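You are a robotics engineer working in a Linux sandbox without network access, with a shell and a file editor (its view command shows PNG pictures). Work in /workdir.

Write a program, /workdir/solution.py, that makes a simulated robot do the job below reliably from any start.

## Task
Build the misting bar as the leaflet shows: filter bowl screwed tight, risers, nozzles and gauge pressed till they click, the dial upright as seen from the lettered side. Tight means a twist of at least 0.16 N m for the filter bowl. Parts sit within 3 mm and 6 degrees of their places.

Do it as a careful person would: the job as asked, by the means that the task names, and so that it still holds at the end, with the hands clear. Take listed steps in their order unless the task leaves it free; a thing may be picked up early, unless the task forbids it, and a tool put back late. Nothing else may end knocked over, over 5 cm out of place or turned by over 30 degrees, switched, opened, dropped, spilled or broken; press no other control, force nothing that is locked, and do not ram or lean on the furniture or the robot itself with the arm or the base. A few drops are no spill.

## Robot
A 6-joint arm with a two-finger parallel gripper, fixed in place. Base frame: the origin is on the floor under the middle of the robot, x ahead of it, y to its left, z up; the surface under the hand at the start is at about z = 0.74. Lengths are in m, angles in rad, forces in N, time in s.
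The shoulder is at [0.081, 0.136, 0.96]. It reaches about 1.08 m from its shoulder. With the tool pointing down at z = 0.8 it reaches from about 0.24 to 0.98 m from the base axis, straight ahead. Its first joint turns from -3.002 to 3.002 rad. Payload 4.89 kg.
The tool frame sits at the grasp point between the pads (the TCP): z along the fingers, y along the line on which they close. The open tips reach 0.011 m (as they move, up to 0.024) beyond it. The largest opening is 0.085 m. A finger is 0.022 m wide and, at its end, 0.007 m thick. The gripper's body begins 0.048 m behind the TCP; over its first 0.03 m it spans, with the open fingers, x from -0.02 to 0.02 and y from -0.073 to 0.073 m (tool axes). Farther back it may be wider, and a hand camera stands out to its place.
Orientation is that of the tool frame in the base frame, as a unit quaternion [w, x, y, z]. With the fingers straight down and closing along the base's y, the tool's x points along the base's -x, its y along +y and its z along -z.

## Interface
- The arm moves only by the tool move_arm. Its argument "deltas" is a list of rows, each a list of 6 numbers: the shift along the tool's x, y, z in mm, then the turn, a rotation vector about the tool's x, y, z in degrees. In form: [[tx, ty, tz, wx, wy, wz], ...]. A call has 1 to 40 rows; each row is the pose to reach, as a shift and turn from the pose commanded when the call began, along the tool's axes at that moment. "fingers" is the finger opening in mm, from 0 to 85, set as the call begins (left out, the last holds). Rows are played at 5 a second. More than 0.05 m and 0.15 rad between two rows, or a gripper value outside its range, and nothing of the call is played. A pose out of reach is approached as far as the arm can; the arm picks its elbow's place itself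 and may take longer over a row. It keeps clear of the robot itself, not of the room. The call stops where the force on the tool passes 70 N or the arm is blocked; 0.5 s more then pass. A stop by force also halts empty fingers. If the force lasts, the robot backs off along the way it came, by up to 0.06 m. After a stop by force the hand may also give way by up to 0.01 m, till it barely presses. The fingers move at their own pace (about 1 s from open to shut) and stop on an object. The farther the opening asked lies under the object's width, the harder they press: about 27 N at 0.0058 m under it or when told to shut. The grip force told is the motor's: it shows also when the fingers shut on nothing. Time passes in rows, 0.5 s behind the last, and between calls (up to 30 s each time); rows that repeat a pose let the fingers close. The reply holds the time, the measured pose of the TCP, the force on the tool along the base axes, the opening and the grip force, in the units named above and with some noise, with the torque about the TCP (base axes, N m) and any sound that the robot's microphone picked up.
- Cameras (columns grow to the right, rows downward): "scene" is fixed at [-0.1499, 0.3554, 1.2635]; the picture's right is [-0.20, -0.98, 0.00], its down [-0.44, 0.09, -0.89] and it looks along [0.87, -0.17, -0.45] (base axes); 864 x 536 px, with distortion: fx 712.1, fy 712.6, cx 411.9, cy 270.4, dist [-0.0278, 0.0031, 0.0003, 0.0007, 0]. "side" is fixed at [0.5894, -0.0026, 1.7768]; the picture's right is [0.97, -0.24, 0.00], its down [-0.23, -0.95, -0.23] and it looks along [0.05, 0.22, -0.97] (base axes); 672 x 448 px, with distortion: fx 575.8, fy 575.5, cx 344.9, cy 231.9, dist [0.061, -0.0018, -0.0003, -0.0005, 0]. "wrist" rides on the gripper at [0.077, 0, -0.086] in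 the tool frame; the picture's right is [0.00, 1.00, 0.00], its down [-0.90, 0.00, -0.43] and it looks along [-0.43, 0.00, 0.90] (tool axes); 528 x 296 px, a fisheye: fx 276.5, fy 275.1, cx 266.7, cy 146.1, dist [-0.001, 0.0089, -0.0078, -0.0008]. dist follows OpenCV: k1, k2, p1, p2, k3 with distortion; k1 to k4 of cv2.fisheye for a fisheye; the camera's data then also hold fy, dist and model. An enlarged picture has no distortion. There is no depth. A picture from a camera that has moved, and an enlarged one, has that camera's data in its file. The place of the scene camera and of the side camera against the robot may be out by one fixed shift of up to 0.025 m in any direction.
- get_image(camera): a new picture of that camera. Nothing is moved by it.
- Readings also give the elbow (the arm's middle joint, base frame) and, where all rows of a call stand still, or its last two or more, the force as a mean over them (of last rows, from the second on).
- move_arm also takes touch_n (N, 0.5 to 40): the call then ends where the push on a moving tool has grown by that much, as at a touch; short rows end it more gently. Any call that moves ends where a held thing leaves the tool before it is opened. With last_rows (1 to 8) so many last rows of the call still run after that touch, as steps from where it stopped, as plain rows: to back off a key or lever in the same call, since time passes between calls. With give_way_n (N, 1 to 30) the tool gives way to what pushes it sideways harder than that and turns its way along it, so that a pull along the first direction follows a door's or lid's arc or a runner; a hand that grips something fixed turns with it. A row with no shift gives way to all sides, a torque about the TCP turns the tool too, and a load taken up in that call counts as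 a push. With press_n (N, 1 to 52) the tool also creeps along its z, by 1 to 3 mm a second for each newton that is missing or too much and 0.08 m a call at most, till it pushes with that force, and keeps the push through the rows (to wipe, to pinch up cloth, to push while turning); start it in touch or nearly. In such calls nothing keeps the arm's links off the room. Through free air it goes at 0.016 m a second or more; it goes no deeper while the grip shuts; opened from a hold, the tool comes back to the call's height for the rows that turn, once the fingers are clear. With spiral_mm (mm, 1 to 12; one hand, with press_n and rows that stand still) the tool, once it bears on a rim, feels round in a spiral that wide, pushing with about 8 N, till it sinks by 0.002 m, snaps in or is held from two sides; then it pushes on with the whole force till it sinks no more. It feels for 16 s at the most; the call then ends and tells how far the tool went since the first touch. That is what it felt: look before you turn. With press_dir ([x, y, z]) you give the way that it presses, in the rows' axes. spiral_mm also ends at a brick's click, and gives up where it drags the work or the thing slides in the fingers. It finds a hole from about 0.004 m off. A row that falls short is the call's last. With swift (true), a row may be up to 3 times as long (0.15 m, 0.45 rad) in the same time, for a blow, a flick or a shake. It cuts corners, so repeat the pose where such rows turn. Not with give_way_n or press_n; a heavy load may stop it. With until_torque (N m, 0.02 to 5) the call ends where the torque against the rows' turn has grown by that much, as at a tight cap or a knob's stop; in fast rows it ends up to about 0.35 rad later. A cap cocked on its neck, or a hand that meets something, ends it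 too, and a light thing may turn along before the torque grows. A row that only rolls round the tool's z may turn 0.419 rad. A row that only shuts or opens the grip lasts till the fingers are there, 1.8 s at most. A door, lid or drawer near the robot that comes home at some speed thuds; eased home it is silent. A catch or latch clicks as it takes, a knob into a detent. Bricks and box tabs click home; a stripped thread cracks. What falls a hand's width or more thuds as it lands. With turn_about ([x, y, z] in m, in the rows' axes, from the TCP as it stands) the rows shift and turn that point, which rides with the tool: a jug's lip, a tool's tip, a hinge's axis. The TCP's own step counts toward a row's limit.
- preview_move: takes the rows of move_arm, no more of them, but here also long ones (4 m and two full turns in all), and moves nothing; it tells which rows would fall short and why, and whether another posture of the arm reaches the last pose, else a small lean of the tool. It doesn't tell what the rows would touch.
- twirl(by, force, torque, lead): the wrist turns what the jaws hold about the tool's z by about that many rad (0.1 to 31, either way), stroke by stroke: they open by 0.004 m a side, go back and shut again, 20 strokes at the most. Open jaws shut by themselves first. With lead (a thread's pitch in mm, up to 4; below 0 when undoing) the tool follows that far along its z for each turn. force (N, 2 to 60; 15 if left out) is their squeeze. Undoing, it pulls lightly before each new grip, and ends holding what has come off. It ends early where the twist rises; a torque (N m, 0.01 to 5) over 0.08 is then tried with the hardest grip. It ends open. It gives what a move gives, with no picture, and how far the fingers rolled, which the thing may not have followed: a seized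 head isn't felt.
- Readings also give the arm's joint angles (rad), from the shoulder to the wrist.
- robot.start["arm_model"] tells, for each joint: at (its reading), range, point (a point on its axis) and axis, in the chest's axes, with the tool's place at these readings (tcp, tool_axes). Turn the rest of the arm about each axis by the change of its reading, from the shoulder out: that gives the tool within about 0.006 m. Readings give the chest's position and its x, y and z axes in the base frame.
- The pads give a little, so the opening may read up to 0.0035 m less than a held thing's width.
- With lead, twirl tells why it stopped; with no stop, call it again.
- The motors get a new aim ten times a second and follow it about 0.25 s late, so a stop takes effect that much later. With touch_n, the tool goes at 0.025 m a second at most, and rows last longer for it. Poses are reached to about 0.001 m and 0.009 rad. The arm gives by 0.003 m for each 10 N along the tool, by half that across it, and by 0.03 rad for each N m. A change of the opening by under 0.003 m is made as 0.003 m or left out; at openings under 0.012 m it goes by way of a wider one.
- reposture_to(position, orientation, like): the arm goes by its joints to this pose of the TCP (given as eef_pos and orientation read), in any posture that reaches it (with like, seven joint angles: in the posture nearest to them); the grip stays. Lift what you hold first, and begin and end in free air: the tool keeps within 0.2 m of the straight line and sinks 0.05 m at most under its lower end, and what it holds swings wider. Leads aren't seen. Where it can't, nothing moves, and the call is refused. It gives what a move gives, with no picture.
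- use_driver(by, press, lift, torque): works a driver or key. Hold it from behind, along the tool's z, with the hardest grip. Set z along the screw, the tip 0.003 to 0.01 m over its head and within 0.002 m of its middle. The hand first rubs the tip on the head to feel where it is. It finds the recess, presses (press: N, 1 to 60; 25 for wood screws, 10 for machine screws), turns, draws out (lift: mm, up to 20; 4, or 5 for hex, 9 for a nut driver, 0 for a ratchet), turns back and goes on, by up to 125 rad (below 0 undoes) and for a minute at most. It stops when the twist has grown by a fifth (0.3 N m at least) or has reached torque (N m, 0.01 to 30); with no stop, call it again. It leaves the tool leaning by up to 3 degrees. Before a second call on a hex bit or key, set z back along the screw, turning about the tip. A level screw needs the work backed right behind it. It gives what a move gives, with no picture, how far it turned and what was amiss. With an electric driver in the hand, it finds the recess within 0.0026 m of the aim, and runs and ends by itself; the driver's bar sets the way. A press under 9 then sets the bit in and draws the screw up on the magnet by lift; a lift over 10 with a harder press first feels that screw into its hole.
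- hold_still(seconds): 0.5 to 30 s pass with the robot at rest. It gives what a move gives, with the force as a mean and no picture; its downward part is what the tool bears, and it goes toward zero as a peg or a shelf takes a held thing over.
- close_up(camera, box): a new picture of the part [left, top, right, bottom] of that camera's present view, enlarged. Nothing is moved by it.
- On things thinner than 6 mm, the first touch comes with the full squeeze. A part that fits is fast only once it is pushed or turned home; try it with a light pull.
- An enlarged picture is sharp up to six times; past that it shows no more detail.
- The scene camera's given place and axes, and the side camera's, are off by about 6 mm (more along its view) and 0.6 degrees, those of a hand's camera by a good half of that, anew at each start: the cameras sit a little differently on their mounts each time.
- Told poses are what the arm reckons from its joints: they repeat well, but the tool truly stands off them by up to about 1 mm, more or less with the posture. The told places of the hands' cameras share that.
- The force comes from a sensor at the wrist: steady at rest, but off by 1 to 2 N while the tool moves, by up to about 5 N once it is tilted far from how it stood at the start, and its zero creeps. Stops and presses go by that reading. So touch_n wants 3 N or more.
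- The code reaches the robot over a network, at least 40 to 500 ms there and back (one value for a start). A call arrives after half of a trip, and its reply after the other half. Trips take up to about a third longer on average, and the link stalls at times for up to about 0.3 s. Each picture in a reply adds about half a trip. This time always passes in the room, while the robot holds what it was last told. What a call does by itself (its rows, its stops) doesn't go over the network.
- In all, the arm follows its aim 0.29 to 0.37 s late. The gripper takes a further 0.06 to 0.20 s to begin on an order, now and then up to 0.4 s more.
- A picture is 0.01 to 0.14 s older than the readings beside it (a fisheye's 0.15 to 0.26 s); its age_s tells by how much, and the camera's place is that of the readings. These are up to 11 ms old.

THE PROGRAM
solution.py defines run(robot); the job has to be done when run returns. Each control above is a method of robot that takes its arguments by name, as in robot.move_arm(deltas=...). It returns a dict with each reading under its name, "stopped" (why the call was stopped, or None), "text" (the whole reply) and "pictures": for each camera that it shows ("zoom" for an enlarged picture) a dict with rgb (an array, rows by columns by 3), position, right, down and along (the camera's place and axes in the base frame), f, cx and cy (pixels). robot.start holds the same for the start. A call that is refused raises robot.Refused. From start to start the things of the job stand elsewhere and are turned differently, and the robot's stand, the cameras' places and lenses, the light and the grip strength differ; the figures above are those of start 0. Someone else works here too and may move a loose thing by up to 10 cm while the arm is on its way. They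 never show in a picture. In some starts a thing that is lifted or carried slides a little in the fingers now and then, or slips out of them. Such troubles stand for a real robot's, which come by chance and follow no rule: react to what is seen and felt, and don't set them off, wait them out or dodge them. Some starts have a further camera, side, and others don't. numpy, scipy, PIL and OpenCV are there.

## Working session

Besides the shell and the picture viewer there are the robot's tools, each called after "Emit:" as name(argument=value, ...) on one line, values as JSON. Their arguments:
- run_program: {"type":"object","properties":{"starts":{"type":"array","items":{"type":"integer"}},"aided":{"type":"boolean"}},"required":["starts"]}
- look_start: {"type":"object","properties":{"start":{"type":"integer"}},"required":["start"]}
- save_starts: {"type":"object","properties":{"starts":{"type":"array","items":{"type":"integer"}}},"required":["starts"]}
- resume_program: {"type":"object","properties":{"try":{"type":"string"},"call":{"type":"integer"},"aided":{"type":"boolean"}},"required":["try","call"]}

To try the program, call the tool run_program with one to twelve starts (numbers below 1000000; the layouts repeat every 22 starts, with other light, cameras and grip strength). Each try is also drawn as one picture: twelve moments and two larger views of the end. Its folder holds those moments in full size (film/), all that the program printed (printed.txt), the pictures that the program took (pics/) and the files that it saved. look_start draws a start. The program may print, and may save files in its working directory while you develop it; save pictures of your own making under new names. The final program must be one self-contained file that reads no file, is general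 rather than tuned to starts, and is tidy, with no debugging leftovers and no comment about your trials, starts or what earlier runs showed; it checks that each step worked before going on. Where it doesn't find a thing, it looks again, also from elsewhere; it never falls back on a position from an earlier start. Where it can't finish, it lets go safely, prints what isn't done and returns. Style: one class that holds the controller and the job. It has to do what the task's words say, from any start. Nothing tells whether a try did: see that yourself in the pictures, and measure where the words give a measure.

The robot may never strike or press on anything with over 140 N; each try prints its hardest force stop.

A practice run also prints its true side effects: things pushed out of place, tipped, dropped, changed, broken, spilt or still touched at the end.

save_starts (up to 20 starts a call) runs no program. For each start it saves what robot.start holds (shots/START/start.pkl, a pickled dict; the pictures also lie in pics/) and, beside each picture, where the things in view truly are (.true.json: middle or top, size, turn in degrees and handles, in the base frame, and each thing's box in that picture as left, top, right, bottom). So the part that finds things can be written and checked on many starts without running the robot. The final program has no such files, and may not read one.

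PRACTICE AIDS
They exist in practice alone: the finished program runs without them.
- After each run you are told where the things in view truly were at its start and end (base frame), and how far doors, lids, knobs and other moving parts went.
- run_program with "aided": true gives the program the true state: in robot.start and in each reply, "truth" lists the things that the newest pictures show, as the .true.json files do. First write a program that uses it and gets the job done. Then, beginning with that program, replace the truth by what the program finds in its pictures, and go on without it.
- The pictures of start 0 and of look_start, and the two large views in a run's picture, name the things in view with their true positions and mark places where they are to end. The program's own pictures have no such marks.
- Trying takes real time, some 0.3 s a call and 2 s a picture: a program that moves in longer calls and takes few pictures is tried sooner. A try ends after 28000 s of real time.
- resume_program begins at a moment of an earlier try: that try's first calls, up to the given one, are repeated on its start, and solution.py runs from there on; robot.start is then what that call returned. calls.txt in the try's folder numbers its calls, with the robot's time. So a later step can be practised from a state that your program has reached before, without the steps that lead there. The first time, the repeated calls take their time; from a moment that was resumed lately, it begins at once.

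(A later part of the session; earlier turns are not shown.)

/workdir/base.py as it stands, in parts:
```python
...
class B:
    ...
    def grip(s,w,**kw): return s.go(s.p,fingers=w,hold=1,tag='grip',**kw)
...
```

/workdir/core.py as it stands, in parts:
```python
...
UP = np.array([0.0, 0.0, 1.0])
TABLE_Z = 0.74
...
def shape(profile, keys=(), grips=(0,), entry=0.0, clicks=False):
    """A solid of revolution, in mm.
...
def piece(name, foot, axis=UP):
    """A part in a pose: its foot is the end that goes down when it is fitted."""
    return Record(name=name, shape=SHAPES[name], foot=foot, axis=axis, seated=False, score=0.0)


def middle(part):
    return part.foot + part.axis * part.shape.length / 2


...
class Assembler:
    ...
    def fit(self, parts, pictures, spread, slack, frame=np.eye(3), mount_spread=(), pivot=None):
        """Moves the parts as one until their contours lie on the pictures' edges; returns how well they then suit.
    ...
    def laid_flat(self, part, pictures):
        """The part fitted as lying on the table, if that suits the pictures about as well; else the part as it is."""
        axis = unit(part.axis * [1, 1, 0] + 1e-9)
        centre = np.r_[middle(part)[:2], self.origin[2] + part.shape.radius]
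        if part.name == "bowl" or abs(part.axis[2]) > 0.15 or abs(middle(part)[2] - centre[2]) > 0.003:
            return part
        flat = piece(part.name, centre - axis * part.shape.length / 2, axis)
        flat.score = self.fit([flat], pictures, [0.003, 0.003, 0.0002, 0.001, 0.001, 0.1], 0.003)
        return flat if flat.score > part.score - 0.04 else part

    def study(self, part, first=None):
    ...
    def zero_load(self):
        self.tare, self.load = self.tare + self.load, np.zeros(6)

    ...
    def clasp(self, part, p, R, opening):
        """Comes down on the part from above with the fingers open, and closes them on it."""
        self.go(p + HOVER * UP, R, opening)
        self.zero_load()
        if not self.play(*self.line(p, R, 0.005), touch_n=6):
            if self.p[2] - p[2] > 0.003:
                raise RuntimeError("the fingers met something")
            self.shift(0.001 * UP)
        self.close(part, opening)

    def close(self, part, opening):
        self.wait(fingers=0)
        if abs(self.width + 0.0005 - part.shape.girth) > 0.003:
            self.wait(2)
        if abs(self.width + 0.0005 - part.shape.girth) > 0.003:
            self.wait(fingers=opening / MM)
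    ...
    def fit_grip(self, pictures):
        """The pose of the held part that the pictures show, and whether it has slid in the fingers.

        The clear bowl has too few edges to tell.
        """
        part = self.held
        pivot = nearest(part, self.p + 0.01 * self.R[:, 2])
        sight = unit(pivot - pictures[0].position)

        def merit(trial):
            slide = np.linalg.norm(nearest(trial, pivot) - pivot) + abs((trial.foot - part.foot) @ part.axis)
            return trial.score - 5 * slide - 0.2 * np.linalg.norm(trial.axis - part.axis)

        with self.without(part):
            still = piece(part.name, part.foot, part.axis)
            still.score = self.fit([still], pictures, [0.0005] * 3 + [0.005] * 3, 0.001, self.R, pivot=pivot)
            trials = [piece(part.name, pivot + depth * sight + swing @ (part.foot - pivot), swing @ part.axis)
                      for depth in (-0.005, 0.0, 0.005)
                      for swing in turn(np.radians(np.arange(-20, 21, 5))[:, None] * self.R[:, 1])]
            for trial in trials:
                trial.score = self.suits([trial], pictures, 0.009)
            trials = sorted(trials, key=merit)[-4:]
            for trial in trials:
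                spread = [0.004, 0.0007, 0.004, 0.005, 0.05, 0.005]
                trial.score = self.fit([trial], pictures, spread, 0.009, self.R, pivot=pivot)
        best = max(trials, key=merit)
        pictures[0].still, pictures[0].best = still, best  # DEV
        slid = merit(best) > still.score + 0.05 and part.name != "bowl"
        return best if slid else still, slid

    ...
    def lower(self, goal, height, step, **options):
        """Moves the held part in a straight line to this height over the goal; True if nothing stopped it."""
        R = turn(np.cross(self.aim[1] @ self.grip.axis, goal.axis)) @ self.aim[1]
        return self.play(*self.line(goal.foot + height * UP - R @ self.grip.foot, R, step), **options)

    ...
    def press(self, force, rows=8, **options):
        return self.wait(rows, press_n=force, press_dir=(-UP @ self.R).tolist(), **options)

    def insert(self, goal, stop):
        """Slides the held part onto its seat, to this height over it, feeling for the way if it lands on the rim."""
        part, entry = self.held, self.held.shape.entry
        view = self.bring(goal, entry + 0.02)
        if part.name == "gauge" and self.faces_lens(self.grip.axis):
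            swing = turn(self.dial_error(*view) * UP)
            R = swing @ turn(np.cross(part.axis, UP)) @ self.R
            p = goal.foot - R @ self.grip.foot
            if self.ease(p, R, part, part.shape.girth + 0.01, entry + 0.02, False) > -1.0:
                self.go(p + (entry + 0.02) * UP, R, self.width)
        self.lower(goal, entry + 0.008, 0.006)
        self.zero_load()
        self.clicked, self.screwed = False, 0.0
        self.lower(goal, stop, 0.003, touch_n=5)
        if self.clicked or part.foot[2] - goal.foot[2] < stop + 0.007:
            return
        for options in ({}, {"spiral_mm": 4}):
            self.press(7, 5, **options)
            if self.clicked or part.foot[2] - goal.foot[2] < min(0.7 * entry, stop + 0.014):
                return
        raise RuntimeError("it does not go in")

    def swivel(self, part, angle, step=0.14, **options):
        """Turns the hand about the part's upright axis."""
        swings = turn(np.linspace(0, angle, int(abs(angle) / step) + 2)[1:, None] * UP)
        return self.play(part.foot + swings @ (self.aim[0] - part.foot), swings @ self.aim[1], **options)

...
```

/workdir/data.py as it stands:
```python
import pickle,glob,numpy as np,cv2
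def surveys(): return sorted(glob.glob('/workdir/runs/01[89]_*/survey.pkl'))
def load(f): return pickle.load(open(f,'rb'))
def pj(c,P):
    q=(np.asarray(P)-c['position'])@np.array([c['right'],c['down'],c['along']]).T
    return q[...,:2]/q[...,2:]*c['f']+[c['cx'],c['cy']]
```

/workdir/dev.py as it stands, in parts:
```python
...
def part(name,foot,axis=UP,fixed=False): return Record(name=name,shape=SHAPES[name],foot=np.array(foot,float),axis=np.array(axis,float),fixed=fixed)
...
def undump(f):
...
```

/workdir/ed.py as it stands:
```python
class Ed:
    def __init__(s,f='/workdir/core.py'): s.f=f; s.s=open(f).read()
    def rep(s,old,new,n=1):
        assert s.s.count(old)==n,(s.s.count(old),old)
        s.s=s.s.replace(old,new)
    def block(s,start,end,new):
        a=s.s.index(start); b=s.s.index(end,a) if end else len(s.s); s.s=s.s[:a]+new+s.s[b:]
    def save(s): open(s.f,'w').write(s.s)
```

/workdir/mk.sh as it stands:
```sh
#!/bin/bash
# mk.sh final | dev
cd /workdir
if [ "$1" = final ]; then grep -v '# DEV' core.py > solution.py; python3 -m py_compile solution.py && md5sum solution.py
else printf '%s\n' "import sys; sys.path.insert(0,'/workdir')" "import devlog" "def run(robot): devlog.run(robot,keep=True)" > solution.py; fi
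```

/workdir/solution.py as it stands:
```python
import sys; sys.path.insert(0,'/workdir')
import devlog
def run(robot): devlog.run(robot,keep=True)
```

```bash
cd /workdir; cat t_grip.py; ls runs/0[34]*/ov/*grip.pkl | wc -l; ls runs/043_start1275/ov | grep -E "^01[67]"; python3 - <<'E'
import cv2,glob,numpy as np
fs=sorted(glob.glob('/workdir/runs/043_start1275/ov/01[67]*grip.jpg')); print(fs)
cv2.imwrite('/workdir/pics/m.png',np.hstack([cv2.imread(f) for f in fs]))
E
```

```text
from dev import *
import glob,sys,pickle,os
from multiprocessing import Pool
files=[f for f in sorted(glob.glob('runs/02[0-9]*/ov/*grip.pkl'))]
def one(f):
    A,P,p,b,t=undump(f)
    if t is None or np.linalg.norm(middle(t)-middle(b))>0.0028 or 'start22/ov/0291' in f: return []
    P=P[0]; A.photo=lambda *a:P; rng=np.random.default_rng(int(f[-13:-9])); out=[]; part=A.held; part.shape=b.shape
    for k in range(3):
        piv=b.foot+b.shape.grips[0]*b.axis; d=A.R@(rng.uniform(-1,1,3)*[1,0,1])*[0,0.004,0.008][k]; S=turn(A.R[:,1]*rng.uniform(-1,1)*[0,0.12,0.25][k])
        part.foot,part.axis=piv+d+S@(b.foot-piv),S@b.axis; A.grip.foot,A.grip.axis=(part.foot-A.p)@A.R,part.axis@A.R
        lat=lambda: np.linalg.norm(np.cross(part.foot-b.foot,b.axis))*1e3
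        e0=lat(); t0=time.time(); A.check_grip()
        out.append((f[9:-9].replace('/ov/',':'),b.name,k,e0,lat(),(part.foot-b.foot)@b.axis*1e3,np.degrees(np.arccos(min(part.axis@b.axis,1))),P.still.score,P.best.score,time.time()-t0,np.degrees(np.arctan2(*((b.axis@A.R)[[0,2]]*[1,-1])))))
    return out
with Pool(2) as pool: R=sum(pool.map(one,files),[])
for k in range(3):
    r=[x for x in R if x[2]==k]; bad=[x for x in r if x[4]>(2.0 if k else 0.1) or x[6]>6]
    print('k',k,len(r),'bad',len(bad),'t',round(np.mean([x[9] for x in r]),2),'still',np.round(np.percentile([x[7] for x in r],[0,10,50,90]),2),'best',np.round(np.percentile([x[8] for x in r],[0,10,50,90]),2))
    print('   ',*[f"{x[0][5:]} {x[1].split()[-1][:4]}@{x[10]:.0f} {x[3]:.0f}>{x[4]:.1f},{x[5]:.0f},{x[6]:.0f}d {x[7]:.2f}/{x[8]:.2f};" for x in bad[:14]])
303
0161_study.jpg
0163_study.jpg
0163_study.pkl
0169_grip.jpg
0172_grip.pkl
0174_grip.jpg
0177_grip.pkl
['/workdir/runs/043_start1275/ov/0169_grip.jpg', '/workdir/runs/043_start1275/ov/0174_grip.jpg']
```

View /workdir/pics/m.png

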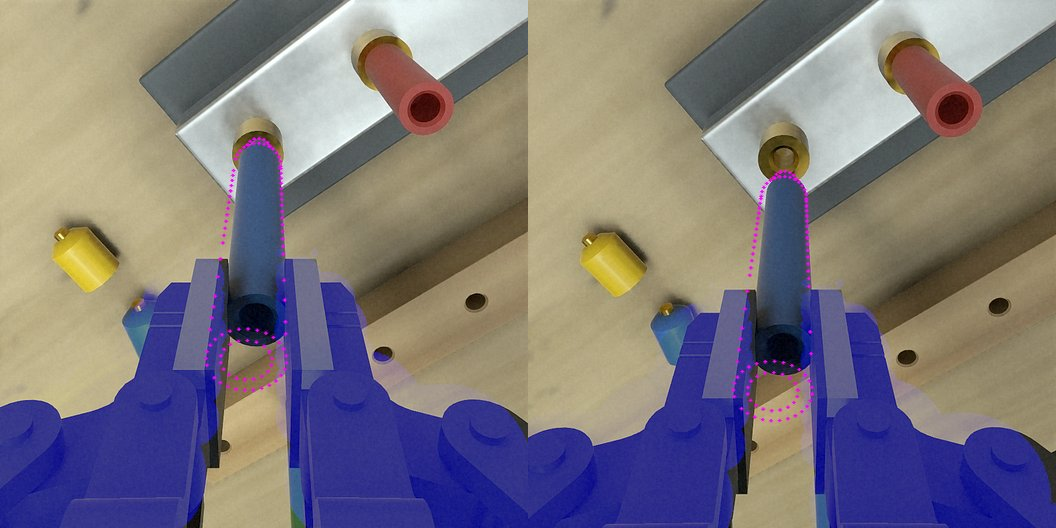

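```bash
cd /workdir; export OMP_NUM_THREADS=1; cp core.py core_v8.py; python3 - <<'E'
from ed import Ed
e=Ed()
e.rep('''            trials = [piece(part.name, pivot + depth * sight + swing @ (part.foot - pivot), swing @ part.axis)
                      for depth in (-0.005, 0.0, 0.005)
''','''            trials = [piece(part.name, pivot + slide + swing @ (part.foot - pivot), swing @ part.axis)
                      for slide in (-0.005 * sight, 0.0, 0.005 * sight, -0.012 * UP, -0.02 * UP)
''')
e.rep('''        flat.score = self.fit([flat], pictures, [0.003, 0.003, 0.0002, 0.001, 0.001, 0.1], 0.003)
''','''        flat.score = self.fit([flat], pictures, [0.003, 0.003, 0.0002, 0.001, 0.001, 0.1], 0.003)
        flat.foot[2] = TABLE_Z + part.shape.radius
''')
e.block('''        self.lower(goal, entry + 0.008, 0.006)
''','''    def swivel(''','''        self.zero_load()
        self.clicked, self.screwed = False, 0.0
        if self.lower(goal, entry + 0.008, 0.006, touch_n=7):
            self.zero_load()
            self.lower(goal, stop, 0.003, touch_n=5)
        for least, options in ((0.007, {}), (0.0105, {"spiral_mm": 4}), (0.0105, {"spiral_mm": 3})):
            if not self.clicked and part.foot[2] - goal.foot[2] > stop + least:
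                self.press(7, 5, **options)
        if not self.clicked and part.foot[2] - goal.foot[2] > min(0.7 * entry, stop + 0.014):
            raise RuntimeError("it does not go in")

''')
e.save()
E
cat > t_grip2.py <<'E'
from dev import *
import glob,sys,pickle,os
from multiprocessing import Pool
files=[f for f in sorted(glob.glob('runs/0[34][0-9]*/ov/*grip.pkl'))]
def one(f):
    A,P,p,b,t=undump(f)
    if t is None or b.name=='bowl': return []
    P=P[0]; P.classes=~np.zeros_like(P.classes); rng=np.random.default_rng(int(f[-13:-9])); out=[]; part=A.held; part.shape=b.shape
    A.p,A.R,A.width=P.hand
    if np.linalg.norm(middle(t)-middle(b))>0.0035:
        if '0172' in f:
            part.foot,part.axis=b.foot,b.axis; s,slid=A.fit_grip([P]); print(f,slid,np.round((middle(s)-middle(t))*1e3,1),s.score)
        return []
    for k in range(3):
        part.foot,part.axis=b.foot+UP*[0,0.006,0.016][k],b.axis
        t0=time.time(); s,slid=A.fit_grip([P])
        e=(s.foot-b.foot)*1e3
        out.append((f[9:-9].replace('/ov/',':'),b.name,k,slid,np.hypot(*e[:2]),e[2],np.degrees(np.arccos(min(s.axis@b.axis,1))),P.still.score,P.best.score,time.time()-t0,np.degrees(np.arctan2(*((b.axis@A.R)[[0,2]]*[1,-1])))))
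    return out
with Pool(2) as pool: R=sum(pool.map(one,files),[])
for k in range(3):
    r=[x for x in R if x[2]==k]; bad=[x for x in r if (x[3] if k==0 else x[4]>2.5 or abs(x[5])>3.5 or x[6]>6)]
    print('k',k,len(r),'bad',len(bad),'t',round(np.mean([x[9] for x in r]),2),'still',np.round(np.percentile([x[7] for x in r],[0,10,50,90]),2),'best',np.round(np.percentile([x[8] for x in r],[0,10,50,90]),2))
    print('   ',*[f"{x[0][5:]} {x[1].split()[-1][:4]}@{x[10]:.0f} {x[3]:.0f}>{x[4]:.1f},{x[5]:.0f},{x[6]:.0f}d {x[7]:.2f}/{x[8]:.2f};" for x in bad[:14]])
E
time python3 t_grip2.py
```

```text
runs/043_start1275/ov/0172_grip.pkl True [-1.8  0.  -1.9] 0.8708380945375033
k 0 276 bad 1 t 0.39 still [0.58 0.72 0.87 0.91] best [0.62 0.72 0.87 0.91]
    993:0301 nozz@60 1>0.9,-1,6d 0.74/0.90;
k 1 276 bad 53 t 0.39 still [0.32 0.48 0.6  0.78] best [0.62 0.72 0.87 0.91]
    301:0116 gaug@30 1>3.2,-0,4d 0.72/0.87; 301:0139 rise@-0 0>1.6,5,0d 0.79/0.86; 301:0157 rise@0 0>1.7,5,0d 0.78/0.85; 301:0175 rise@-0 0>1.3,5,0d 0.78/0.83; 301:0193 rise@0 0>1.4,5,0d 0.77/0.86; 301:0211 stra@15 1>7.7,1,2d 0.56/0.77; 304:0194 rise@0 0>2.0,5,0d 0.80/0.87; 304:0212 rise@0 1>2.0,7,3d 0.66/0.80; 305:0165 rise@-0 0>2.0,5,0d 0.81/0.89; 305:0183 rise@0 0>1.9,5,0d 0.72/0.79; 305:0235 stra@-15 1>2.8,0,3d 0.55/0.77; 306:0303 stra@-0 1>3.9,6,2d 0.52/0.69; 308:0164 rise@-0 0>1.2,5,0d 0.79/0.87; 308:0296 nozz@60 0>2.4,5,0d 0.91/0.91;
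k 2 276 bad 57 t 0.39 still [0.23 0.37 0.53 0.64] best [0.45 0.73 0.86 0.91]
    301:0116 gaug@30 1>2.9,-0,3d 0.64/0.89; 301:0139 rise@-0 1>3.8,11,5d 0.64/0.86; 301:0175 rise@-0 1>4.0,11,2d 0.62/0.83; 301:0193 rise@0 1>3.9,10,2d 0.66/0.80; 301:0211 stra@15 1>7.2,13,4d 0.59/0.77; 304:0212 rise@0 1>5.6,13,2d 0.53/0.77; 305:0251 stra@0 1>8.8,16,4d 0.51/0.76; 306:0255 stra@-0 1>6.0,19,3d 0.39/0.59; 306:0271 stra@-0 1>13.2,30,1d 0.49/0.75; 306:0303 stra@-0 0>1.2,15,0d 0.51/0.45; 308:0218 stra@0 1>4.5,8,3d 0.45/0.71; 308:0234 stra@0 0>1.0,15,0d 0.59/0.71; 309:0055 cart@30 0>0.6,16,1d 0.83/0.85; 309:0273 rise@15 1>6.4,11,0d 0.70/0.84;
real	2m54.997s
user	5m29.460s
sys	0m0.850s
```

```bash
cd /workdir; ./mk.sh final; grep -n "DEV\|import" solution.py
```

```text
a7ef43a8f3eb14a36bf5329f8095ecf7  solution.py
2:from contextlib import contextmanager
3:from itertools import product
4:from types import SimpleNamespace as Record
6:import cv2
7:import numpy as np
8:from scipy import ndimage, stats
9:from scipy.spatial.transform import Rotation
```

Emit:
run_program(starts=[2000,2001,2002,2003,2004,2005,2006,2007,2008,2009,2010,2011])

```text
start 2000: the program ran to its end; ended at 874 s after 423 calls; force stops 0; side effects: none; picture: runs/044_start2000/film.png
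truly, at the start (base frame, m): nozzle strainer middle [0.734, 0.722, 0.752], turned 121.0 degrees; nozzle strainer middle [0.54, 0.53, 0.752], turned -58.0 degrees; nozzle strainer middle [0.35, 0.547, 0.752], turned 127.0 degrees; nozzle strainer middle [0.396, 0.545, 0.752], turned -128.0 degrees; filter cartridge middle [0.756, 0.777, 0.763], turned 65.0 degrees; blue riser middle [0.308, 0.6, 0.799], turned 0.0 degrees; blue mist nozzle middle [0.184, 0.737, 0.751], turned 80.0 degrees; red riser middle [0.204, 0.6, 0.784], turned 0.0 degrees; red mist nozzle middle [0.258, 0.742, 0.751], turned -79.0 degrees; green riser middle [0.256, 0.6, 0.807], turned 0.0 degrees; green mist nozzle middle [0.139, 0.91, 0.751], turned 137.0 degrees; yellow riser middle [0.36, 0.6, 0.792], turned 0.0 degrees; yellow mist nozzle middle [0.156, 0.634, 0.751], turned 81.0 degrees; pressure gauge middle [0.491, 0.525, 0.761], turned 81.0 degrees; filter bowl middle [0.622, 0.536, 0.762], turned -42.0 degrees; pumice jug middle [0.059, 0.606, 0.803], turned -90.0 degrees
truly, at the end (base frame, m): nozzle strainer middle [0.33, 0.73, 0.874], turned 151.0 degrees; nozzle strainer middle [0.385, 0.729, 0.844], turned -43.0 degrees; nozzle strainer middle [0.494, 0.73, 0.859], turned 133.0 degrees; nozzle strainer middle [0.439, 0.73, 0.889], turned -128.0 degrees; filter cartridge middle [0.616, 0.729, 0.809], turned 68.0 degrees; blue riser middle [0.329, 0.73, 0.828], turned 0.0 degrees; blue mist nozzle middle [0.329, 0.73, 0.881], turned -82.0 degrees; red riser middle [0.384, 0.73, 0.813], turned -15.0 degrees; red mist nozzle middle [0.384, 0.73, 0.851], turned -109.0 degrees; green riser middle [0.439, 0.73, 0.835], turned 0.0 degrees; green mist nozzle middle [0.439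, 0.729, 0.896], turned 106.0 degrees; yellow riser middle [0.494, 0.729, 0.82], turned 0.0 degrees; yellow mist nozzle middle [0.494, 0.729, 0.867], turned -40.0 degrees; pressure gauge middle [0.552, 0.729, 0.799], turned 0.0 degrees; filter bowl middle [0.616, 0.729, 0.809], turned -91.0 degrees; misting manifold middle [0.482, 0.729, 0.77], turned 0.0 degrees
green nozzle: it is not where it was
green nozzle: the way is blocked
The misting bar is built.

start 2001: the program ran to its end; ended at 701 s after 341 calls; force stops 0; side effects: none; picture: runs/044_start2001/film.png
truly, at the start (base frame, m): nozzle strainer middle [0.165, -0.479, 0.752], turned 162.0 degrees; nozzle strainer middle [0.528, -0.218, 0.752], turned -48.0 degrees; nozzle strainer middle [0.245, -0.476, 0.752], turned -75.0 degrees; nozzle strainer middle [0.218, -0.829, 0.752], turned 96.0 degrees; filter cartridge middle [0.3, -0.372, 0.763], turned -15.0 degrees; blue riser middle [0.419, -0.359, 0.799], turned -135.0 degrees; blue mist nozzle middle [0.538, -0.352, 0.751], turned -67.0 degrees; red riser middle [0.492, -0.286, 0.784], turned -135.0 degrees; red mist nozzle middle [0.359, -0.484, 0.751], turned 119.0 degrees; green riser middle [0.455, -0.322, 0.807], turned -135.0 degrees; green mist nozzle middle [0.493, -0.632, 0.751], turned 1.0 degrees; yellow riser middle [0.382, -0.396, 0.792], turned -135.0 degrees; yellow mist nozzle middle [0.572, -0.39, 0.751], turned -48.0 degrees; pressure gauge middle [0.573, -0.535, 0.761], turned -1.0 degrees; filter bowl middle [0.18, -0.75, 0.762], turned 110.0 degrees
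truly, at the end (base frame, m): nozzle strainer middle [0.496, -0.466, 0.874], turned -169.0 degrees; nozzle strainer middle [0.418, -0.543, 0.889], turned -78.0 degrees; nozzle strainer middle [0.38, -0.583, 0.859], turned -58.0 degrees; nozzle strainer middle [0.457, -0.504, 0.844], turned 128.0 degrees; filter cartridge middle [0.293, -0.669, 0.809], turned -15.0 degrees; blue riser middle [0.496, -0.466, 0.828], turned -135.0 degrees; blue mist nozzle middle [0.496, -0.466, 0.881], turned 113.0 degrees; red riser middle [0.457, -0.505, 0.813], turned -150.0 degrees; red mist nozzle middle [0.457, -0.505, 0.851], turned 149.0 degrees; green riser middle [0.418, -0.544, 0.835], turned -153.0 degrees; green mist nozzle middle [0.418, -0.544, 0.896], turned -148.0 degrees; yellow riser middle [0.379, -0.582, 0.82], turned -135.0 degrees; yellow mist nozzle middle [0.379, -0.582, 0.866], turned 141.0 degrees; pressure gauge middle [0.338, -0.623, 0.799], turned -135.0 degrees; filter bowl middle [0.293, -0.669, 0.809], turned 113.0 degrees; misting manifold middle [0.388, -0.574, 0.77], turned -135.0 degrees
The misting bar is built.

start 2002: the program ran to its end; ended at 883 s after 444 calls; force stops 0; side effects: none; picture: runs/044_start2002/film.png
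truly, at the start (base frame, m): nozzle strainer middle [0.87, 0.111, 0.752], turned 108.0 degrees; nozzle strainer middle [0.683, 0.106, 0.752], turned 121.0 degrees; nozzle strainer middle [0.955, 0.25, 0.752], turned 73.0 degrees; nozzle strainer middle [0.803, 0.36, 0.752], turned -39.0 degrees; filter cartridge middle [0.628, 0.128, 0.763], turned 88.0 degrees; blue riser middle [0.536, 0.313, 0.799], turned -45.0 degrees; blue mist nozzle middle [0.398, 0.353, 0.751], turned 58.0 degrees; red riser middle [0.462, 0.386, 0.784], turned -45.0 degrees; red mist nozzle middle [0.667, 0.254, 0.751], turned 3.0 degrees; green riser middle [0.499, 0.35, 0.807], turned -45.0 degrees; green mist nozzle middle [0.591, 0.447, 0.751], turned 101.0 degrees; yellow riser middle [0.573, 0.276, 0.792], turned -45.0 degrees; yellow mist nozzle middle [0.519, 0.384, 0.751], turned -65.0 degrees; pressure gauge middle [0.733, 0.166, 0.761], turned -177.0 degrees; filter bowl middle [0.835, 0.032, 0.762], turned -43.0 degrees
truly, at the end (base frame, m): nozzle strainer middle [0.682, 0.351, 0.844], turned 125.0 degrees; nozzle strainer middle [0.76, 0.273, 0.859], turned 176.0 degrees; nozzle strainer middle [0.642, 0.39, 0.874], turned 90.0 degrees; nozzle strainer middle [0.721, 0.313, 0.889], turned -8.0 degrees; filter cartridge middle [0.846, 0.187, 0.809], turned 89.0 degrees; blue riser middle [0.642, 0.39, 0.828], turned -49.0 degrees; blue mist nozzle middle [0.642, 0.39, 0.881], turned -100.0 degrees; red riser middle [0.681, 0.351, 0.813], turned -60.0 degrees; red mist nozzle middle [0.681, 0.351, 0.851], turned -103.0 degrees; green riser middle [0.72, 0.312, 0.835], turned -61.0 degrees; green mist nozzle middle [0.72, 0.312, 0.896], turned -124.0 degrees; yellow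 riser middle [0.759, 0.273, 0.82], turned -44.0 degrees; yellow mist nozzle middle [0.759, 0.273, 0.866], turned 99.0 degrees; pressure gauge middle [0.8, 0.232, 0.799], turned -45.0 degrees; filter bowl middle [0.846, 0.187, 0.809], turned -165.0 degrees; misting manifold middle [0.75, 0.282, 0.77], turned -45.0 degrees
yellow nozzle: it is not in its seat
blue nozzle: it sits badly in the fingers
blue nozzle: it sits badly in the fingers
The misting bar is built.

start 2003: the program ran to its end; ended at 991 s after 515 calls; force stops 0; side effects: none; picture: runs/044_start2003/film.png
truly, at the start (base frame, m): nozzle strainer middle [0.325, 0.75, 0.752], turned 90.0 degrees; nozzle strainer middle [0.394, 0.751, 0.752], turned 36.0 degrees; nozzle strainer middle [0.444, 0.676, 0.759], turned -45.0 degrees; nozzle strainer middle [0.611, 0.616, 0.752], turned -27.0 degrees; filter cartridge middle [0.661, 0.757, 0.763], turned -107.0 degrees; blue riser middle [0.258, 0.7, 0.799], turned 0.0 degrees; blue mist nozzle middle [0.032, 0.853, 0.751], turned -95.0 degrees; red riser middle [0.154, 0.7, 0.784], turned 0.0 degrees; red mist nozzle middle [0.196, 0.882, 0.751], turned 3.0 degrees; green riser middle [0.206, 0.7, 0.807], turned 0.0 degrees; green mist nozzle middle [0.101, 0.819, 0.751], turned -38.0 degrees; yellow riser middle [0.31, 0.7, 0.792], turned 0.0 degrees; yellow mist nozzle middle [0.173, 0.831, 0.751], turned 88.0 degrees; pressure gauge middle [0.353, 0.638, 0.761], turned 167.0 degrees; filter bowl middle [0.683, 0.833, 0.762], turned 13.0 degrees
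truly, at the end (base frame, m): nozzle strainer middle [0.39, 0.831, 0.889], turned 179.0 degrees; nozzle strainer middle [0.444, 0.831, 0.859], turned -8.0 degrees; nozzle strainer middle [0.334, 0.831, 0.844], turned -27.0 degrees; nozzle strainer middle [0.28, 0.83, 0.874], turned 3.0 degrees; filter cartridge middle [0.566, 0.831, 0.809], turned -91.0 degrees; blue riser middle [0.279, 0.83, 0.828], turned 0.0 degrees; blue mist nozzle middle [0.279, 0.83, 0.882], turned 71.0 degrees; red riser middle [0.334, 0.83, 0.813], turned -15.0 degrees; red mist nozzle middle [0.334, 0.83, 0.851], turned -120.0 degrees; green riser middle [0.389, 0.83, 0.835], turned -90.0 degrees; green mist nozzle middle [0.389, 0.83, 0.896], turned -138.0 degrees; yellow riser middle [0.444, 0.83, 0.82], turned 0.0 degrees; yellow mist nozzle middle [0.444, 0.83, 0.866], turned -107.0 degrees; pressure gauge middle [0.502, 0.83, 0.799], turned 0.0 degrees; filter bowl middle [0.566, 0.83, 0.809], turned -133.0 degrees; misting manifold middle [0.432, 0.83, 0.77], turned 0.0 degrees
gauge: it does not go in
The misting bar is built.

start 2004: the program ran to its end; ended at 800 s after 381 calls; force stops 0; side effects: none; picture: runs/044_start2004/film.png
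truly, at the start (base frame, m): nozzle strainer middle [0.659, 0.007, 0.752], turned 25.0 degrees; nozzle strainer middle [0.58, -0.281, 0.752], turned -64.0 degrees; nozzle strainer middle [0.778, -0.471, 0.752], turned -125.0 degrees; nozzle strainer middle [0.753, -0.568, 0.752], turned -37.0 degrees; filter cartridge middle [0.498, -0.413, 0.763], turned 165.0 degrees; blue riser middle [0.55, -0.058, 0.799], turned -90.0 degrees; blue mist nozzle middle [0.447, -0.046, 0.751], turned -77.0 degrees; red riser middle [0.55, 0.046, 0.784], turned -90.0 degrees; red mist nozzle middle [0.707, -0.009, 0.751], turned 100.0 degrees; green riser middle [0.55, -0.006, 0.807], turned -90.0 degrees; green mist nozzle middle [0.736, 0.064, 0.751], turned -160.0 degrees; yellow riser middle [0.55, -0.11, 0.792], turned -90.0 degrees; yellow mist nozzle middle [0.601, -0.04, 0.751], turned 82.0 degrees; pressure gauge middle [0.47, -0.114, 0.761], turned 152.0 degrees; filter bowl middle [0.563, -0.529, 0.762], turned 75.0 degrees; pumice jug middle [0.556, 0.191, 0.803], turned 180.0 degrees
truly, at the end (base frame, m): nozzle strainer middle [0.68, -0.189, 0.889], turned 10.0 degrees; nozzle strainer middle [0.679, -0.134, 0.844], turned -48.0 degrees; nozzle strainer middle [0.68, -0.079, 0.874], turned -110.0 degrees; nozzle strainer middle [0.68, -0.244, 0.859], turned -22.0 degrees; filter cartridge middle [0.68, -0.366, 0.809], turned 177.0 degrees; blue riser middle [0.68, -0.079, 0.828], turned -90.0 degrees; blue mist nozzle middle [0.68, -0.079, 0.881], turned 175.0 degrees; red riser middle [0.68, -0.134, 0.813], turned -106.0 degrees; red mist nozzle middle [0.68, -0.134, 0.851], turned -104.0 degrees; green riser middle [0.68, -0.189, 0.835], turned -105.0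 degrees; green mist nozzle middle [0.68, -0.189, 0.896], turned 124.0 degrees; yellow riser middle [0.679, -0.244, 0.82], turned -89.0 degrees; yellow mist nozzle middle [0.679, -0.244, 0.866], turned 169.0 degrees; pressure gauge middle [0.679, -0.302, 0.799], turned -91.0 degrees; filter bowl middle [0.679, -0.366, 0.809], turned -144.0 degrees; misting manifold middle [0.68, -0.231, 0.77], turned -90.0 degrees
red nozzle: it is not where it was
The misting bar is built.

start 2005: the program ran to its end; ended at 790 s after 367 calls; force stops 0; side effects: none; picture: runs/044_start2005/film.png
truly, at the start (base frame, m): nozzle strainer middle [0.347, -0.737, 0.752], turned -16.0 degrees; nozzle strainer middle [0.223, -0.758, 0.752], turned 78.0 degrees; nozzle strainer middle [0.365, -0.42, 0.752], turned -66.0 degrees; nozzle strainer middle [0.261, -0.794, 0.752], turned 18.0 degrees; filter cartridge middle [0.266, -0.337, 0.763], turned -102.0 degrees; blue riser middle [0.419, -0.288, 0.799], turned -135.0 degrees; blue mist nozzle middle [0.645, -0.373, 0.751], turned -121.0 degrees; red riser middle [0.492, -0.215, 0.784], turned -135.0 degrees; red mist nozzle middle [0.345, -0.27, 0.751], turned 91.0 degrees; green riser middle [0.455, -0.252, 0.807], turned -135.0 degrees; green mist nozzle middle [0.514, -0.304, 0.751], turned 63.0 degrees; yellow riser middle [0.382, -0.325, 0.792], turned -135.0 degrees; yellow mist nozzle middle [0.479, -0.595, 0.751], turned -20.0 degrees; pressure gauge middle [0.63, -0.278, 0.761], turned -90.0 degrees; filter bowl middle [0.125, -0.591, 0.762], turned 137.0 degrees
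truly, at the end (base frame, m): nozzle strainer middle [0.378, -0.512, 0.859], turned -15.0 degrees; nozzle strainer middle [0.496, -0.395, 0.874], turned 108.0 degrees; nozzle strainer middle [0.456, -0.435, 0.844], turned -50.0 degrees; nozzle strainer middle [0.417, -0.473, 0.889], turned 34.0 degrees; filter cartridge middle [0.292, -0.598, 0.809], turned -103.0 degrees; blue riser middle [0.495, -0.395, 0.828], turned -135.0 degrees; blue mist nozzle middle [0.495, -0.395, 0.881], turned 1.0 degrees; red riser middle [0.457, -0.434, 0.813], turned -149.0 degrees; red mist nozzle middle [0.457, -0.434, 0.851], turned -74.0 degrees; green riser middle [0.418, -0.473, 0.835], turned -150.0 degrees; green mist nozzle middle [0.418, -0.473, 0.896], turned -87.0 degrees; yellow riser middle [0.379, -0.512, 0.82], turned -150.0 degrees; yellow mist nozzle middle [0.379, -0.512, 0.866], turned 180.0 degrees; pressure gauge middle [0.338, -0.553, 0.799], turned -135.0 degrees; filter bowl middle [0.292, -0.598, 0.809], turned 112.0 degrees; misting manifold middle [0.388, -0.503, 0.77], turned -135.0 degrees
The misting bar is built.

start 2006: the program ran to its end; ended at 1419 s after 718 calls; force stops 0; side effects: none; picture: runs/044_start2006/film.png
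truly, at the start (base frame, m): nozzle strainer middle [0.35, 0.511, 0.752], turned 172.0 degrees; nozzle strainer middle [0.668, 0.778, 0.752], turned 33.0 degrees; nozzle strainer middle [0.423, 0.513, 0.752], turned -143.0 degrees; nozzle strainer middle [0.653, 0.537, 0.752], turned -73.0 degrees; filter cartridge middle [0.666, 0.684, 0.763], turned -119.0 degrees; blue riser middle [0.258, 0.6, 0.799], turned 0.0 degrees; blue mist nozzle middle [0.202, 0.527, 0.751], turned -5.0 degrees; red riser middle [0.154, 0.6, 0.784], turned 0.0 degrees; red mist nozzle middle [0.182, 0.699, 0.751], turned -80.0 degrees; green riser middle [0.206, 0.6, 0.807], turned 0.0 degrees; green mist nozzle middle [0.446, 0.653, 0.751], turned -34.0 degrees; yellow riser middle [0.31, 0.6, 0.792], turned 0.0 degrees; yellow mist nozzle middle [0.146, 0.771, 0.751], turned 109.0 degrees; pressure gauge middle [0.124, 0.698, 0.761], turned 134.0 degrees; filter bowl middle [0.615, 0.857, 0.762], turned 9.0 degrees; pumice jug middle [0.009, 0.606, 0.803], turned -90.0 degrees
truly, at the end (base frame, m): nozzle strainer middle [0.35, 0.511, 0.752], turned 172.0 degrees; nozzle strainer middle [0.668, 0.778, 0.752], turned 33.0 degrees; nozzle strainer middle [0.423, 0.513, 0.752], turned -143.0 degrees; nozzle strainer middle [0.653, 0.537, 0.752], turned -73.0 degrees; filter cartridge middle [0.566, 0.73, 0.809], turned -113.0 degrees; blue riser middle [0.258, 0.6, 0.799], turned 0.0 degrees; blue mist nozzle middle [0.202, 0.527, 0.751], turned -5.0 degrees; red riser middle [0.154, 0.6, 0.784], turned 0.0 degrees; red mist nozzle middle [0.182, 0.699, 0.751], turned -80.0 degrees; green riser middle [0.206, 0.6, 0.807], turned 0.0 degrees; green mist nozzle middle [0.446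, 0.653, 0.751], turned -34.0 degrees; yellow riser middle [0.31, 0.6, 0.792], turned 0.0 degrees; yellow mist nozzle middle [0.146, 0.771, 0.751], turned 109.0 degrees; pressure gauge middle [0.539, 0.658, 0.761], turned -135.0 degrees; filter bowl middle [0.566, 0.729, 0.809], turned -140.0 degrees; pumice jug middle [0.009, 0.606, 0.803], turned -90.0 degrees
gauge: it does not go in
gauge: it is not where it was
gauge: it is nowhere to be seen
gauge: it is nowhere to be seen
gauge: it is nowhere to be seen
gauge: it is nowhere to be seen
gauge: it is nowhere to be seen
gauge: it is nowhere to be seen
gauge: it is not where it was
gauge: it is nowhere to be seen
gauge: it is nowhere to be seen
gauge: it is nowhere to be seen
gauge: it is nowhere to be seen
gauge: it is nowhere to be seen
gauge: it is nowhere to be seen
gauge: it is nowhere to be seen
gauge: it is nowhere to be seen
gauge: it is nowhere to be seen
gauge: it is not where it was
gauge: it is nowhere to be seen
gauge: it is nowhere to be seen
gauge: it is nowhere to be seen
gauge: it is nowhere to be seen
gauge: it is nowhere to be seen
Not fitted: gauge, red riser, yellow riser, blue riser, green riser, strainer, strainer, strainer, strainer, red nozzle, yellow nozzle, blue nozzle, green nozzle.

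start 2007: the program ran to its end; ended at 758 s after 398 calls; force stops 0; side effects: none; picture: runs/044_start2007/film.png
truly, at the start (base frame, m): nozzle strainer middle [0.798, 0.641, 0.752], turned -104.0 degrees; nozzle strainer middle [0.684, 0.574, 0.752], turned -176.0 degrees; nozzle strainer middle [0.677, 0.63, 0.752], turned 35.0 degrees; nozzle strainer middle [0.56, 0.652, 0.752], turned -135.0 degrees; filter cartridge middle [0.493, 0.528, 0.763], turned 114.0 degrees; blue riser middle [0.308, 0.6, 0.799], turned 0.0 degrees; blue mist nozzle middle [0.434, 0.538, 0.751], turned 57.0 degrees; red riser middle [0.204, 0.6, 0.784], turned 0.0 degrees; red mist nozzle middle [0.186, 0.694, 0.751], turned 113.0 degrees; green riser middle [0.256, 0.6, 0.807], turned 0.0 degrees; green mist nozzle middle [0.163, 0.532, 0.751], turned 117.0 degrees; yellow riser middle [0.36, 0.6, 0.792], turned 0.0 degrees; yellow mist nozzle middle [0.337, 0.505, 0.751], turned -23.0 degrees; pressure gauge middle [0.501, 0.832, 0.761], turned -25.0 degrees; filter bowl middle [0.757, 0.733, 0.762], turned 11.0 degrees; pumice jug middle [0.059, 0.606, 0.803], turned -90.0 degrees
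truly, at the end (base frame, m): nozzle strainer middle [0.439, 0.73, 0.889], turned -91.0 degrees; nozzle strainer middle [0.494, 0.73, 0.859], turned -161.0 degrees; nozzle strainer middle [0.329, 0.73, 0.874], turned 65.0 degrees; nozzle strainer middle [0.384, 0.73, 0.844], turned -120.0 degrees; filter cartridge middle [0.616, 0.729, 0.809], turned 114.0 degrees; blue riser middle [0.329, 0.73, 0.828], turned 0.0 degrees; blue mist nozzle middle [0.329, 0.73, 0.881], turned -94.0 degrees; red riser middle [0.384, 0.73, 0.813], turned -16.0 degrees; red mist nozzle middle [0.384, 0.73, 0.851], turned -82.0 degrees; green riser middle [0.439, 0.73, 0.835], turned 0.0 degrees; green mist nozzle middle [0.439, 0.73, 0.896], turned -138.0 degrees; yellow riser middle [0.494, 0.73, 0.82], turned 1.0 degrees; yellow mist nozzle middle [0.494, 0.73, 0.866], turned -114.0 degrees; pressure gauge middle [0.552, 0.73, 0.799], turned 1.0 degrees; filter bowl middle [0.616, 0.73, 0.809], turned -113.0 degrees; misting manifold middle [0.481, 0.73, 0.77], turned 0.0 degrees
The misting bar is built.

start 2008: the program ran to its end; ended at 719 s after 355 calls; force stops 0; side effects: none; picture: runs/044_start2008/film.png
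truly, at the start (base frame, m): nozzle strainer middle [0.452, 0.826, 0.752], turned 41.0 degrees; nozzle strainer middle [0.652, 0.626, 0.752], turned 141.0 degrees; nozzle strainer middle [0.439, 0.545, 0.752], turned 69.0 degrees; nozzle strainer middle [0.583, 0.505, 0.752], turned 61.0 degrees; filter cartridge middle [0.669, 0.739, 0.763], turned 159.0 degrees; blue riser middle [0.258, 0.6, 0.799], turned 0.0 degrees; blue mist nozzle middle [0.287, 0.817, 0.751], turned -28.0 degrees; red riser middle [0.154, 0.6, 0.784], turned 0.0 degrees; red mist nozzle middle [0.119, 0.659, 0.751], turned -11.0 degrees; green riser middle [0.206, 0.6, 0.807], turned 0.0 degrees; green mist nozzle middle [0.378, 0.515, 0.751], turned -109.0 degrees; yellow riser middle [0.31, 0.6, 0.792], turned 0.0 degrees; yellow mist nozzle middle [0.151, 0.525, 0.751], turned 98.0 degrees; pressure gauge middle [0.183, 0.784, 0.761], turned 45.0 degrees; filter bowl middle [0.695, 0.551, 0.762], turned 147.0 degrees
truly, at the end (base frame, m): nozzle strainer middle [0.389, 0.73, 0.889], turned 41.0 degrees; nozzle strainer middle [0.279, 0.729, 0.874], turned 172.0 degrees; nozzle strainer middle [0.334, 0.73, 0.844], turned 84.0 degrees; nozzle strainer middle [0.444, 0.73, 0.859], turned 76.0 degrees; filter cartridge middle [0.566, 0.728, 0.809], turned 159.0 degrees; blue riser middle [0.279, 0.73, 0.828], turned 1.0 degrees; blue mist nozzle middle [0.279, 0.73, 0.881], turned -73.0 degrees; red riser middle [0.334, 0.73, 0.813], turned -15.0 degrees; red mist nozzle middle [0.334, 0.73, 0.851], turned -99.0 degrees; green riser middle [0.389, 0.73, 0.835], turned -14.0 degrees; green mist nozzle middle [0.389, 0.729, 0.896], turned -124.0 degrees; yellow riser middle [0.444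, 0.729, 0.82], turned 1.0 degrees; yellow mist nozzle middle [0.444, 0.729, 0.866], turned -112.0 degrees; pressure gauge middle [0.502, 0.729, 0.799], turned 0.0 degrees; filter bowl middle [0.566, 0.729, 0.809], turned -62.0 degrees; misting manifold middle [0.432, 0.729, 0.77], turned 0.0 degrees
The misting bar is built.

start 2009: the program ran to its end; ended at 895 s after 395 calls; force stops 0; side effects: none; picture: runs/044_start2009/film.png
truly, at the start (base frame, m): nozzle strainer middle [0.054, 0.712, 0.752], turned -97.0 degrees; nozzle strainer middle [0.093, 0.749, 0.752], turned 116.0 degrees; nozzle strainer middle [0.498, 0.695, 0.752], turned 59.0 degrees; nozzle strainer middle [0.379, 0.701, 0.752], turned -76.0 degrees; filter cartridge middle [0.604, 0.643, 0.763], turned 140.0 degrees; blue riser middle [0.158, 0.65, 0.799], turned 0.0 degrees; blue mist nozzle middle [0.043, 0.811, 0.751], turned -130.0 degrees; red riser middle [0.054, 0.65, 0.784], turned 0.0 degrees; red mist nozzle middle [0.268, 0.886, 0.751], turned 27.0 degrees; green riser middle [0.106, 0.65, 0.807], turned 0.0 degrees; green mist nozzle middle [-0.015, 0.935, 0.751], turned 95.0 degrees; yellow riser middle [0.21, 0.65, 0.792], turned 0.0 degrees; yellow mist nozzle middle [0.288, 0.558, 0.751], turned -130.0 degrees; pressure gauge middle [0.134, 0.565, 0.761], turned 51.0 degrees; filter bowl middle [0.376, 0.572, 0.762], turned -117.0 degrees
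truly, at the end (base frame, m): nozzle strainer middle [0.289, 0.78, 0.889], turned -111.0 degrees; nozzle strainer middle [0.179, 0.781, 0.874], turned 117.0 degrees; nozzle strainer middle [0.344, 0.781, 0.859], turned 74.0 degrees; nozzle strainer middle [0.234, 0.78, 0.844], turned -61.0 degrees; filter cartridge middle [0.466, 0.781, 0.809], turned 159.0 degrees; blue riser middle [0.179, 0.78, 0.828], turned 0.0 degrees; blue mist nozzle middle [0.179, 0.78, 0.881], turned -30.0 degrees; red riser middle [0.234, 0.78, 0.813], turned -16.0 degrees; red mist nozzle middle [0.234, 0.78, 0.851], turned -95.0 degrees; green riser middle [0.289, 0.78, 0.835], turned -15.0 degrees; green mist nozzle middle [0.289, 0.78, 0.896], turned -180.0 degrees; yellow riser middle [0.344, 0.78, 0.82], turned 0.0 degrees; yellow mist nozzle middle [0.344, 0.78, 0.866], turned -85.0 degrees; pressure gauge middle [0.402, 0.78, 0.799], turned -1.0 degrees; filter bowl middle [0.466, 0.78, 0.809], turned -101.0 degrees; misting manifold middle [0.332, 0.78, 0.77], turned 0.0 degrees
The misting bar is built.

start 2010: the program ran to its end; ended at 684 s after 369 calls; force stops 0; side effects: none; picture: runs/044_start2010/film.png
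truly, at the start (base frame, m): nozzle strainer middle [0.486, -0.657, 0.752], turned -19.0 degrees; nozzle strainer middle [0.5, -0.345, 0.752], turned 29.0 degrees; nozzle strainer middle [0.573, -0.655, 0.752], turned -120.0 degrees; nozzle strainer middle [0.687, -0.606, 0.752], turned -129.0 degrees; filter cartridge middle [0.618, -0.577, 0.763], turned 37.0 degrees; blue riser middle [0.45, -0.158, 0.799], turned -90.0 degrees; blue mist nozzle middle [0.695, -0.145, 0.751], turned -139.0 degrees; red riser middle [0.45, -0.054, 0.784], turned -90.0 degrees; red mist nozzle middle [0.551, 0.0, 0.751], turned -98.0 degrees; green riser middle [0.45, -0.106, 0.807], turned -90.0 degrees; green mist nozzle middle [0.569, -0.057, 0.751], turned -140.0 degrees; yellow riser middle [0.45, -0.21, 0.792], turned -90.0 degrees; yellow mist nozzle middle [0.36, -0.313, 0.751], turned 50.0 degrees; pressure gauge middle [0.372, -0.168, 0.761], turned -96.0 degrees; filter bowl middle [0.403, -0.564, 0.762], turned -154.0 degrees; misting manifold middle [0.58, -0.332, 0.77], turned -90.0 degrees
truly, at the end (base frame, m): nozzle strainer middle [0.58, -0.344, 0.859], turned -4.0 degrees; nozzle strainer middle [0.579, -0.234, 0.844], turned 42.0 degrees; nozzle strainer middle [0.579, -0.289, 0.889], turned -105.0 degrees; nozzle strainer middle [0.58, -0.179, 0.874], turned -116.0 degrees; filter cartridge middle [0.579, -0.466, 0.809], turned 38.0 degrees; blue riser middle [0.58, -0.179, 0.828], turned -89.0 degrees; blue mist nozzle middle [0.58, -0.179, 0.881], turned 29.0 degrees; red riser middle [0.58, -0.234, 0.813], turned -105.0 degrees; red mist nozzle middle [0.579, -0.234, 0.851], turned 172.0 degrees; green riser middle [0.58, -0.289, 0.835], turned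 -104.0 degrees; green mist nozzle middle [0.579, -0.289, 0.896], turned 130.0 degrees; yellow riser middle [0.58, -0.344, 0.82], turned -89.0 degrees; yellow mist nozzle middle [0.579, -0.344, 0.866], turned 170.0 degrees; pressure gauge middle [0.58, -0.402, 0.799], turned -90.0 degrees; filter bowl middle [0.58, -0.466, 0.809], turned 175.0 degrees; misting manifold middle [0.58, -0.331, 0.77], turned -90.0 degrees
gauge: it does not go in
yellow nozzle: it is not where it was
The misting bar is built.

start 2011: the program ran to its end; ended at 848 s after 387 calls; force stops 0; side effects: none; picture: runs/044_start2011/film.png
truly, at the start (base frame, m): nozzle strainer middle [0.312, 0.779, 0.752], turned 94.0 degrees; nozzle strainer middle [0.162, 0.459, 0.752], turned 63.0 degrees; nozzle strainer middle [0.059, 0.6, 0.752], turned -115.0 degrees; nozzle strainer middle [0.525, 0.596, 0.752], turned 6.0 degrees; filter cartridge middle [0.415, 0.592, 0.763], turned 153.0 degrees; blue riser middle [0.158, 0.55, 0.799], turned 0.0 degrees; blue mist nozzle middle [0.112, 0.765, 0.751], turned 142.0 degrees; red riser middle [0.054, 0.55, 0.784], turned 0.0 degrees; red mist nozzle middle [-0.082, 0.699, 0.751], turned 134.0 degrees; green riser middle [0.106, 0.55, 0.807], turned 0.0 degrees; green mist nozzle middle [0.029, 0.701, 0.751], turned -91.0 degrees; yellow riser middle [0.21, 0.55, 0.792], turned 0.0 degrees; yellow mist nozzle middle [0.158, 0.599, 0.751], turned 84.0 degrees; pressure gauge middle [0.464, 0.775, 0.761], turned 173.0 degrees; filter bowl middle [0.57, 0.776, 0.762], turned -138.0 degrees; pumice jug middle [-0.091, 0.556, 0.803], turned -90.0 degrees
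truly, at the end (base frame, m): nozzle strainer middle [0.344, 0.68, 0.859], turned 93.0 degrees; nozzle strainer middle [0.289, 0.679, 0.889], turned 70.0 degrees; nozzle strainer middle [0.178, 0.68, 0.874], turned -129.0 degrees; nozzle strainer middle [0.234, 0.68, 0.844], turned 36.0 degrees; filter cartridge middle [0.465, 0.68, 0.809], turned 152.0 degrees; blue riser middle [0.179, 0.68, 0.828], turned 0.0 degrees; blue mist nozzle middle [0.179, 0.68, 0.881], turned -68.0 degrees; red riser middle [0.234, 0.68, 0.813], turned -14.0 degrees; red mist nozzle middle [0.234, 0.68, 0.851], turned -101.0 degrees; green riser middle [0.289, 0.68, 0.835], turned -15.0 degrees; green mist nozzle middle [0.289, 0.68, 0.896], turned -137.0 degrees; yellow riser middle [0.344, 0.68, 0.82], turned -1.0 degrees; yellow mist nozzle middle [0.344, 0.68, 0.866], turned -110.0 degrees; pressure gauge middle [0.402, 0.68, 0.799], turned 0.0 degrees; filter bowl middle [0.466, 0.68, 0.809], turned -112.0 degrees; misting manifold middle [0.331, 0.68, 0.77], turned 0.0 degrees
The misting bar is built.
```

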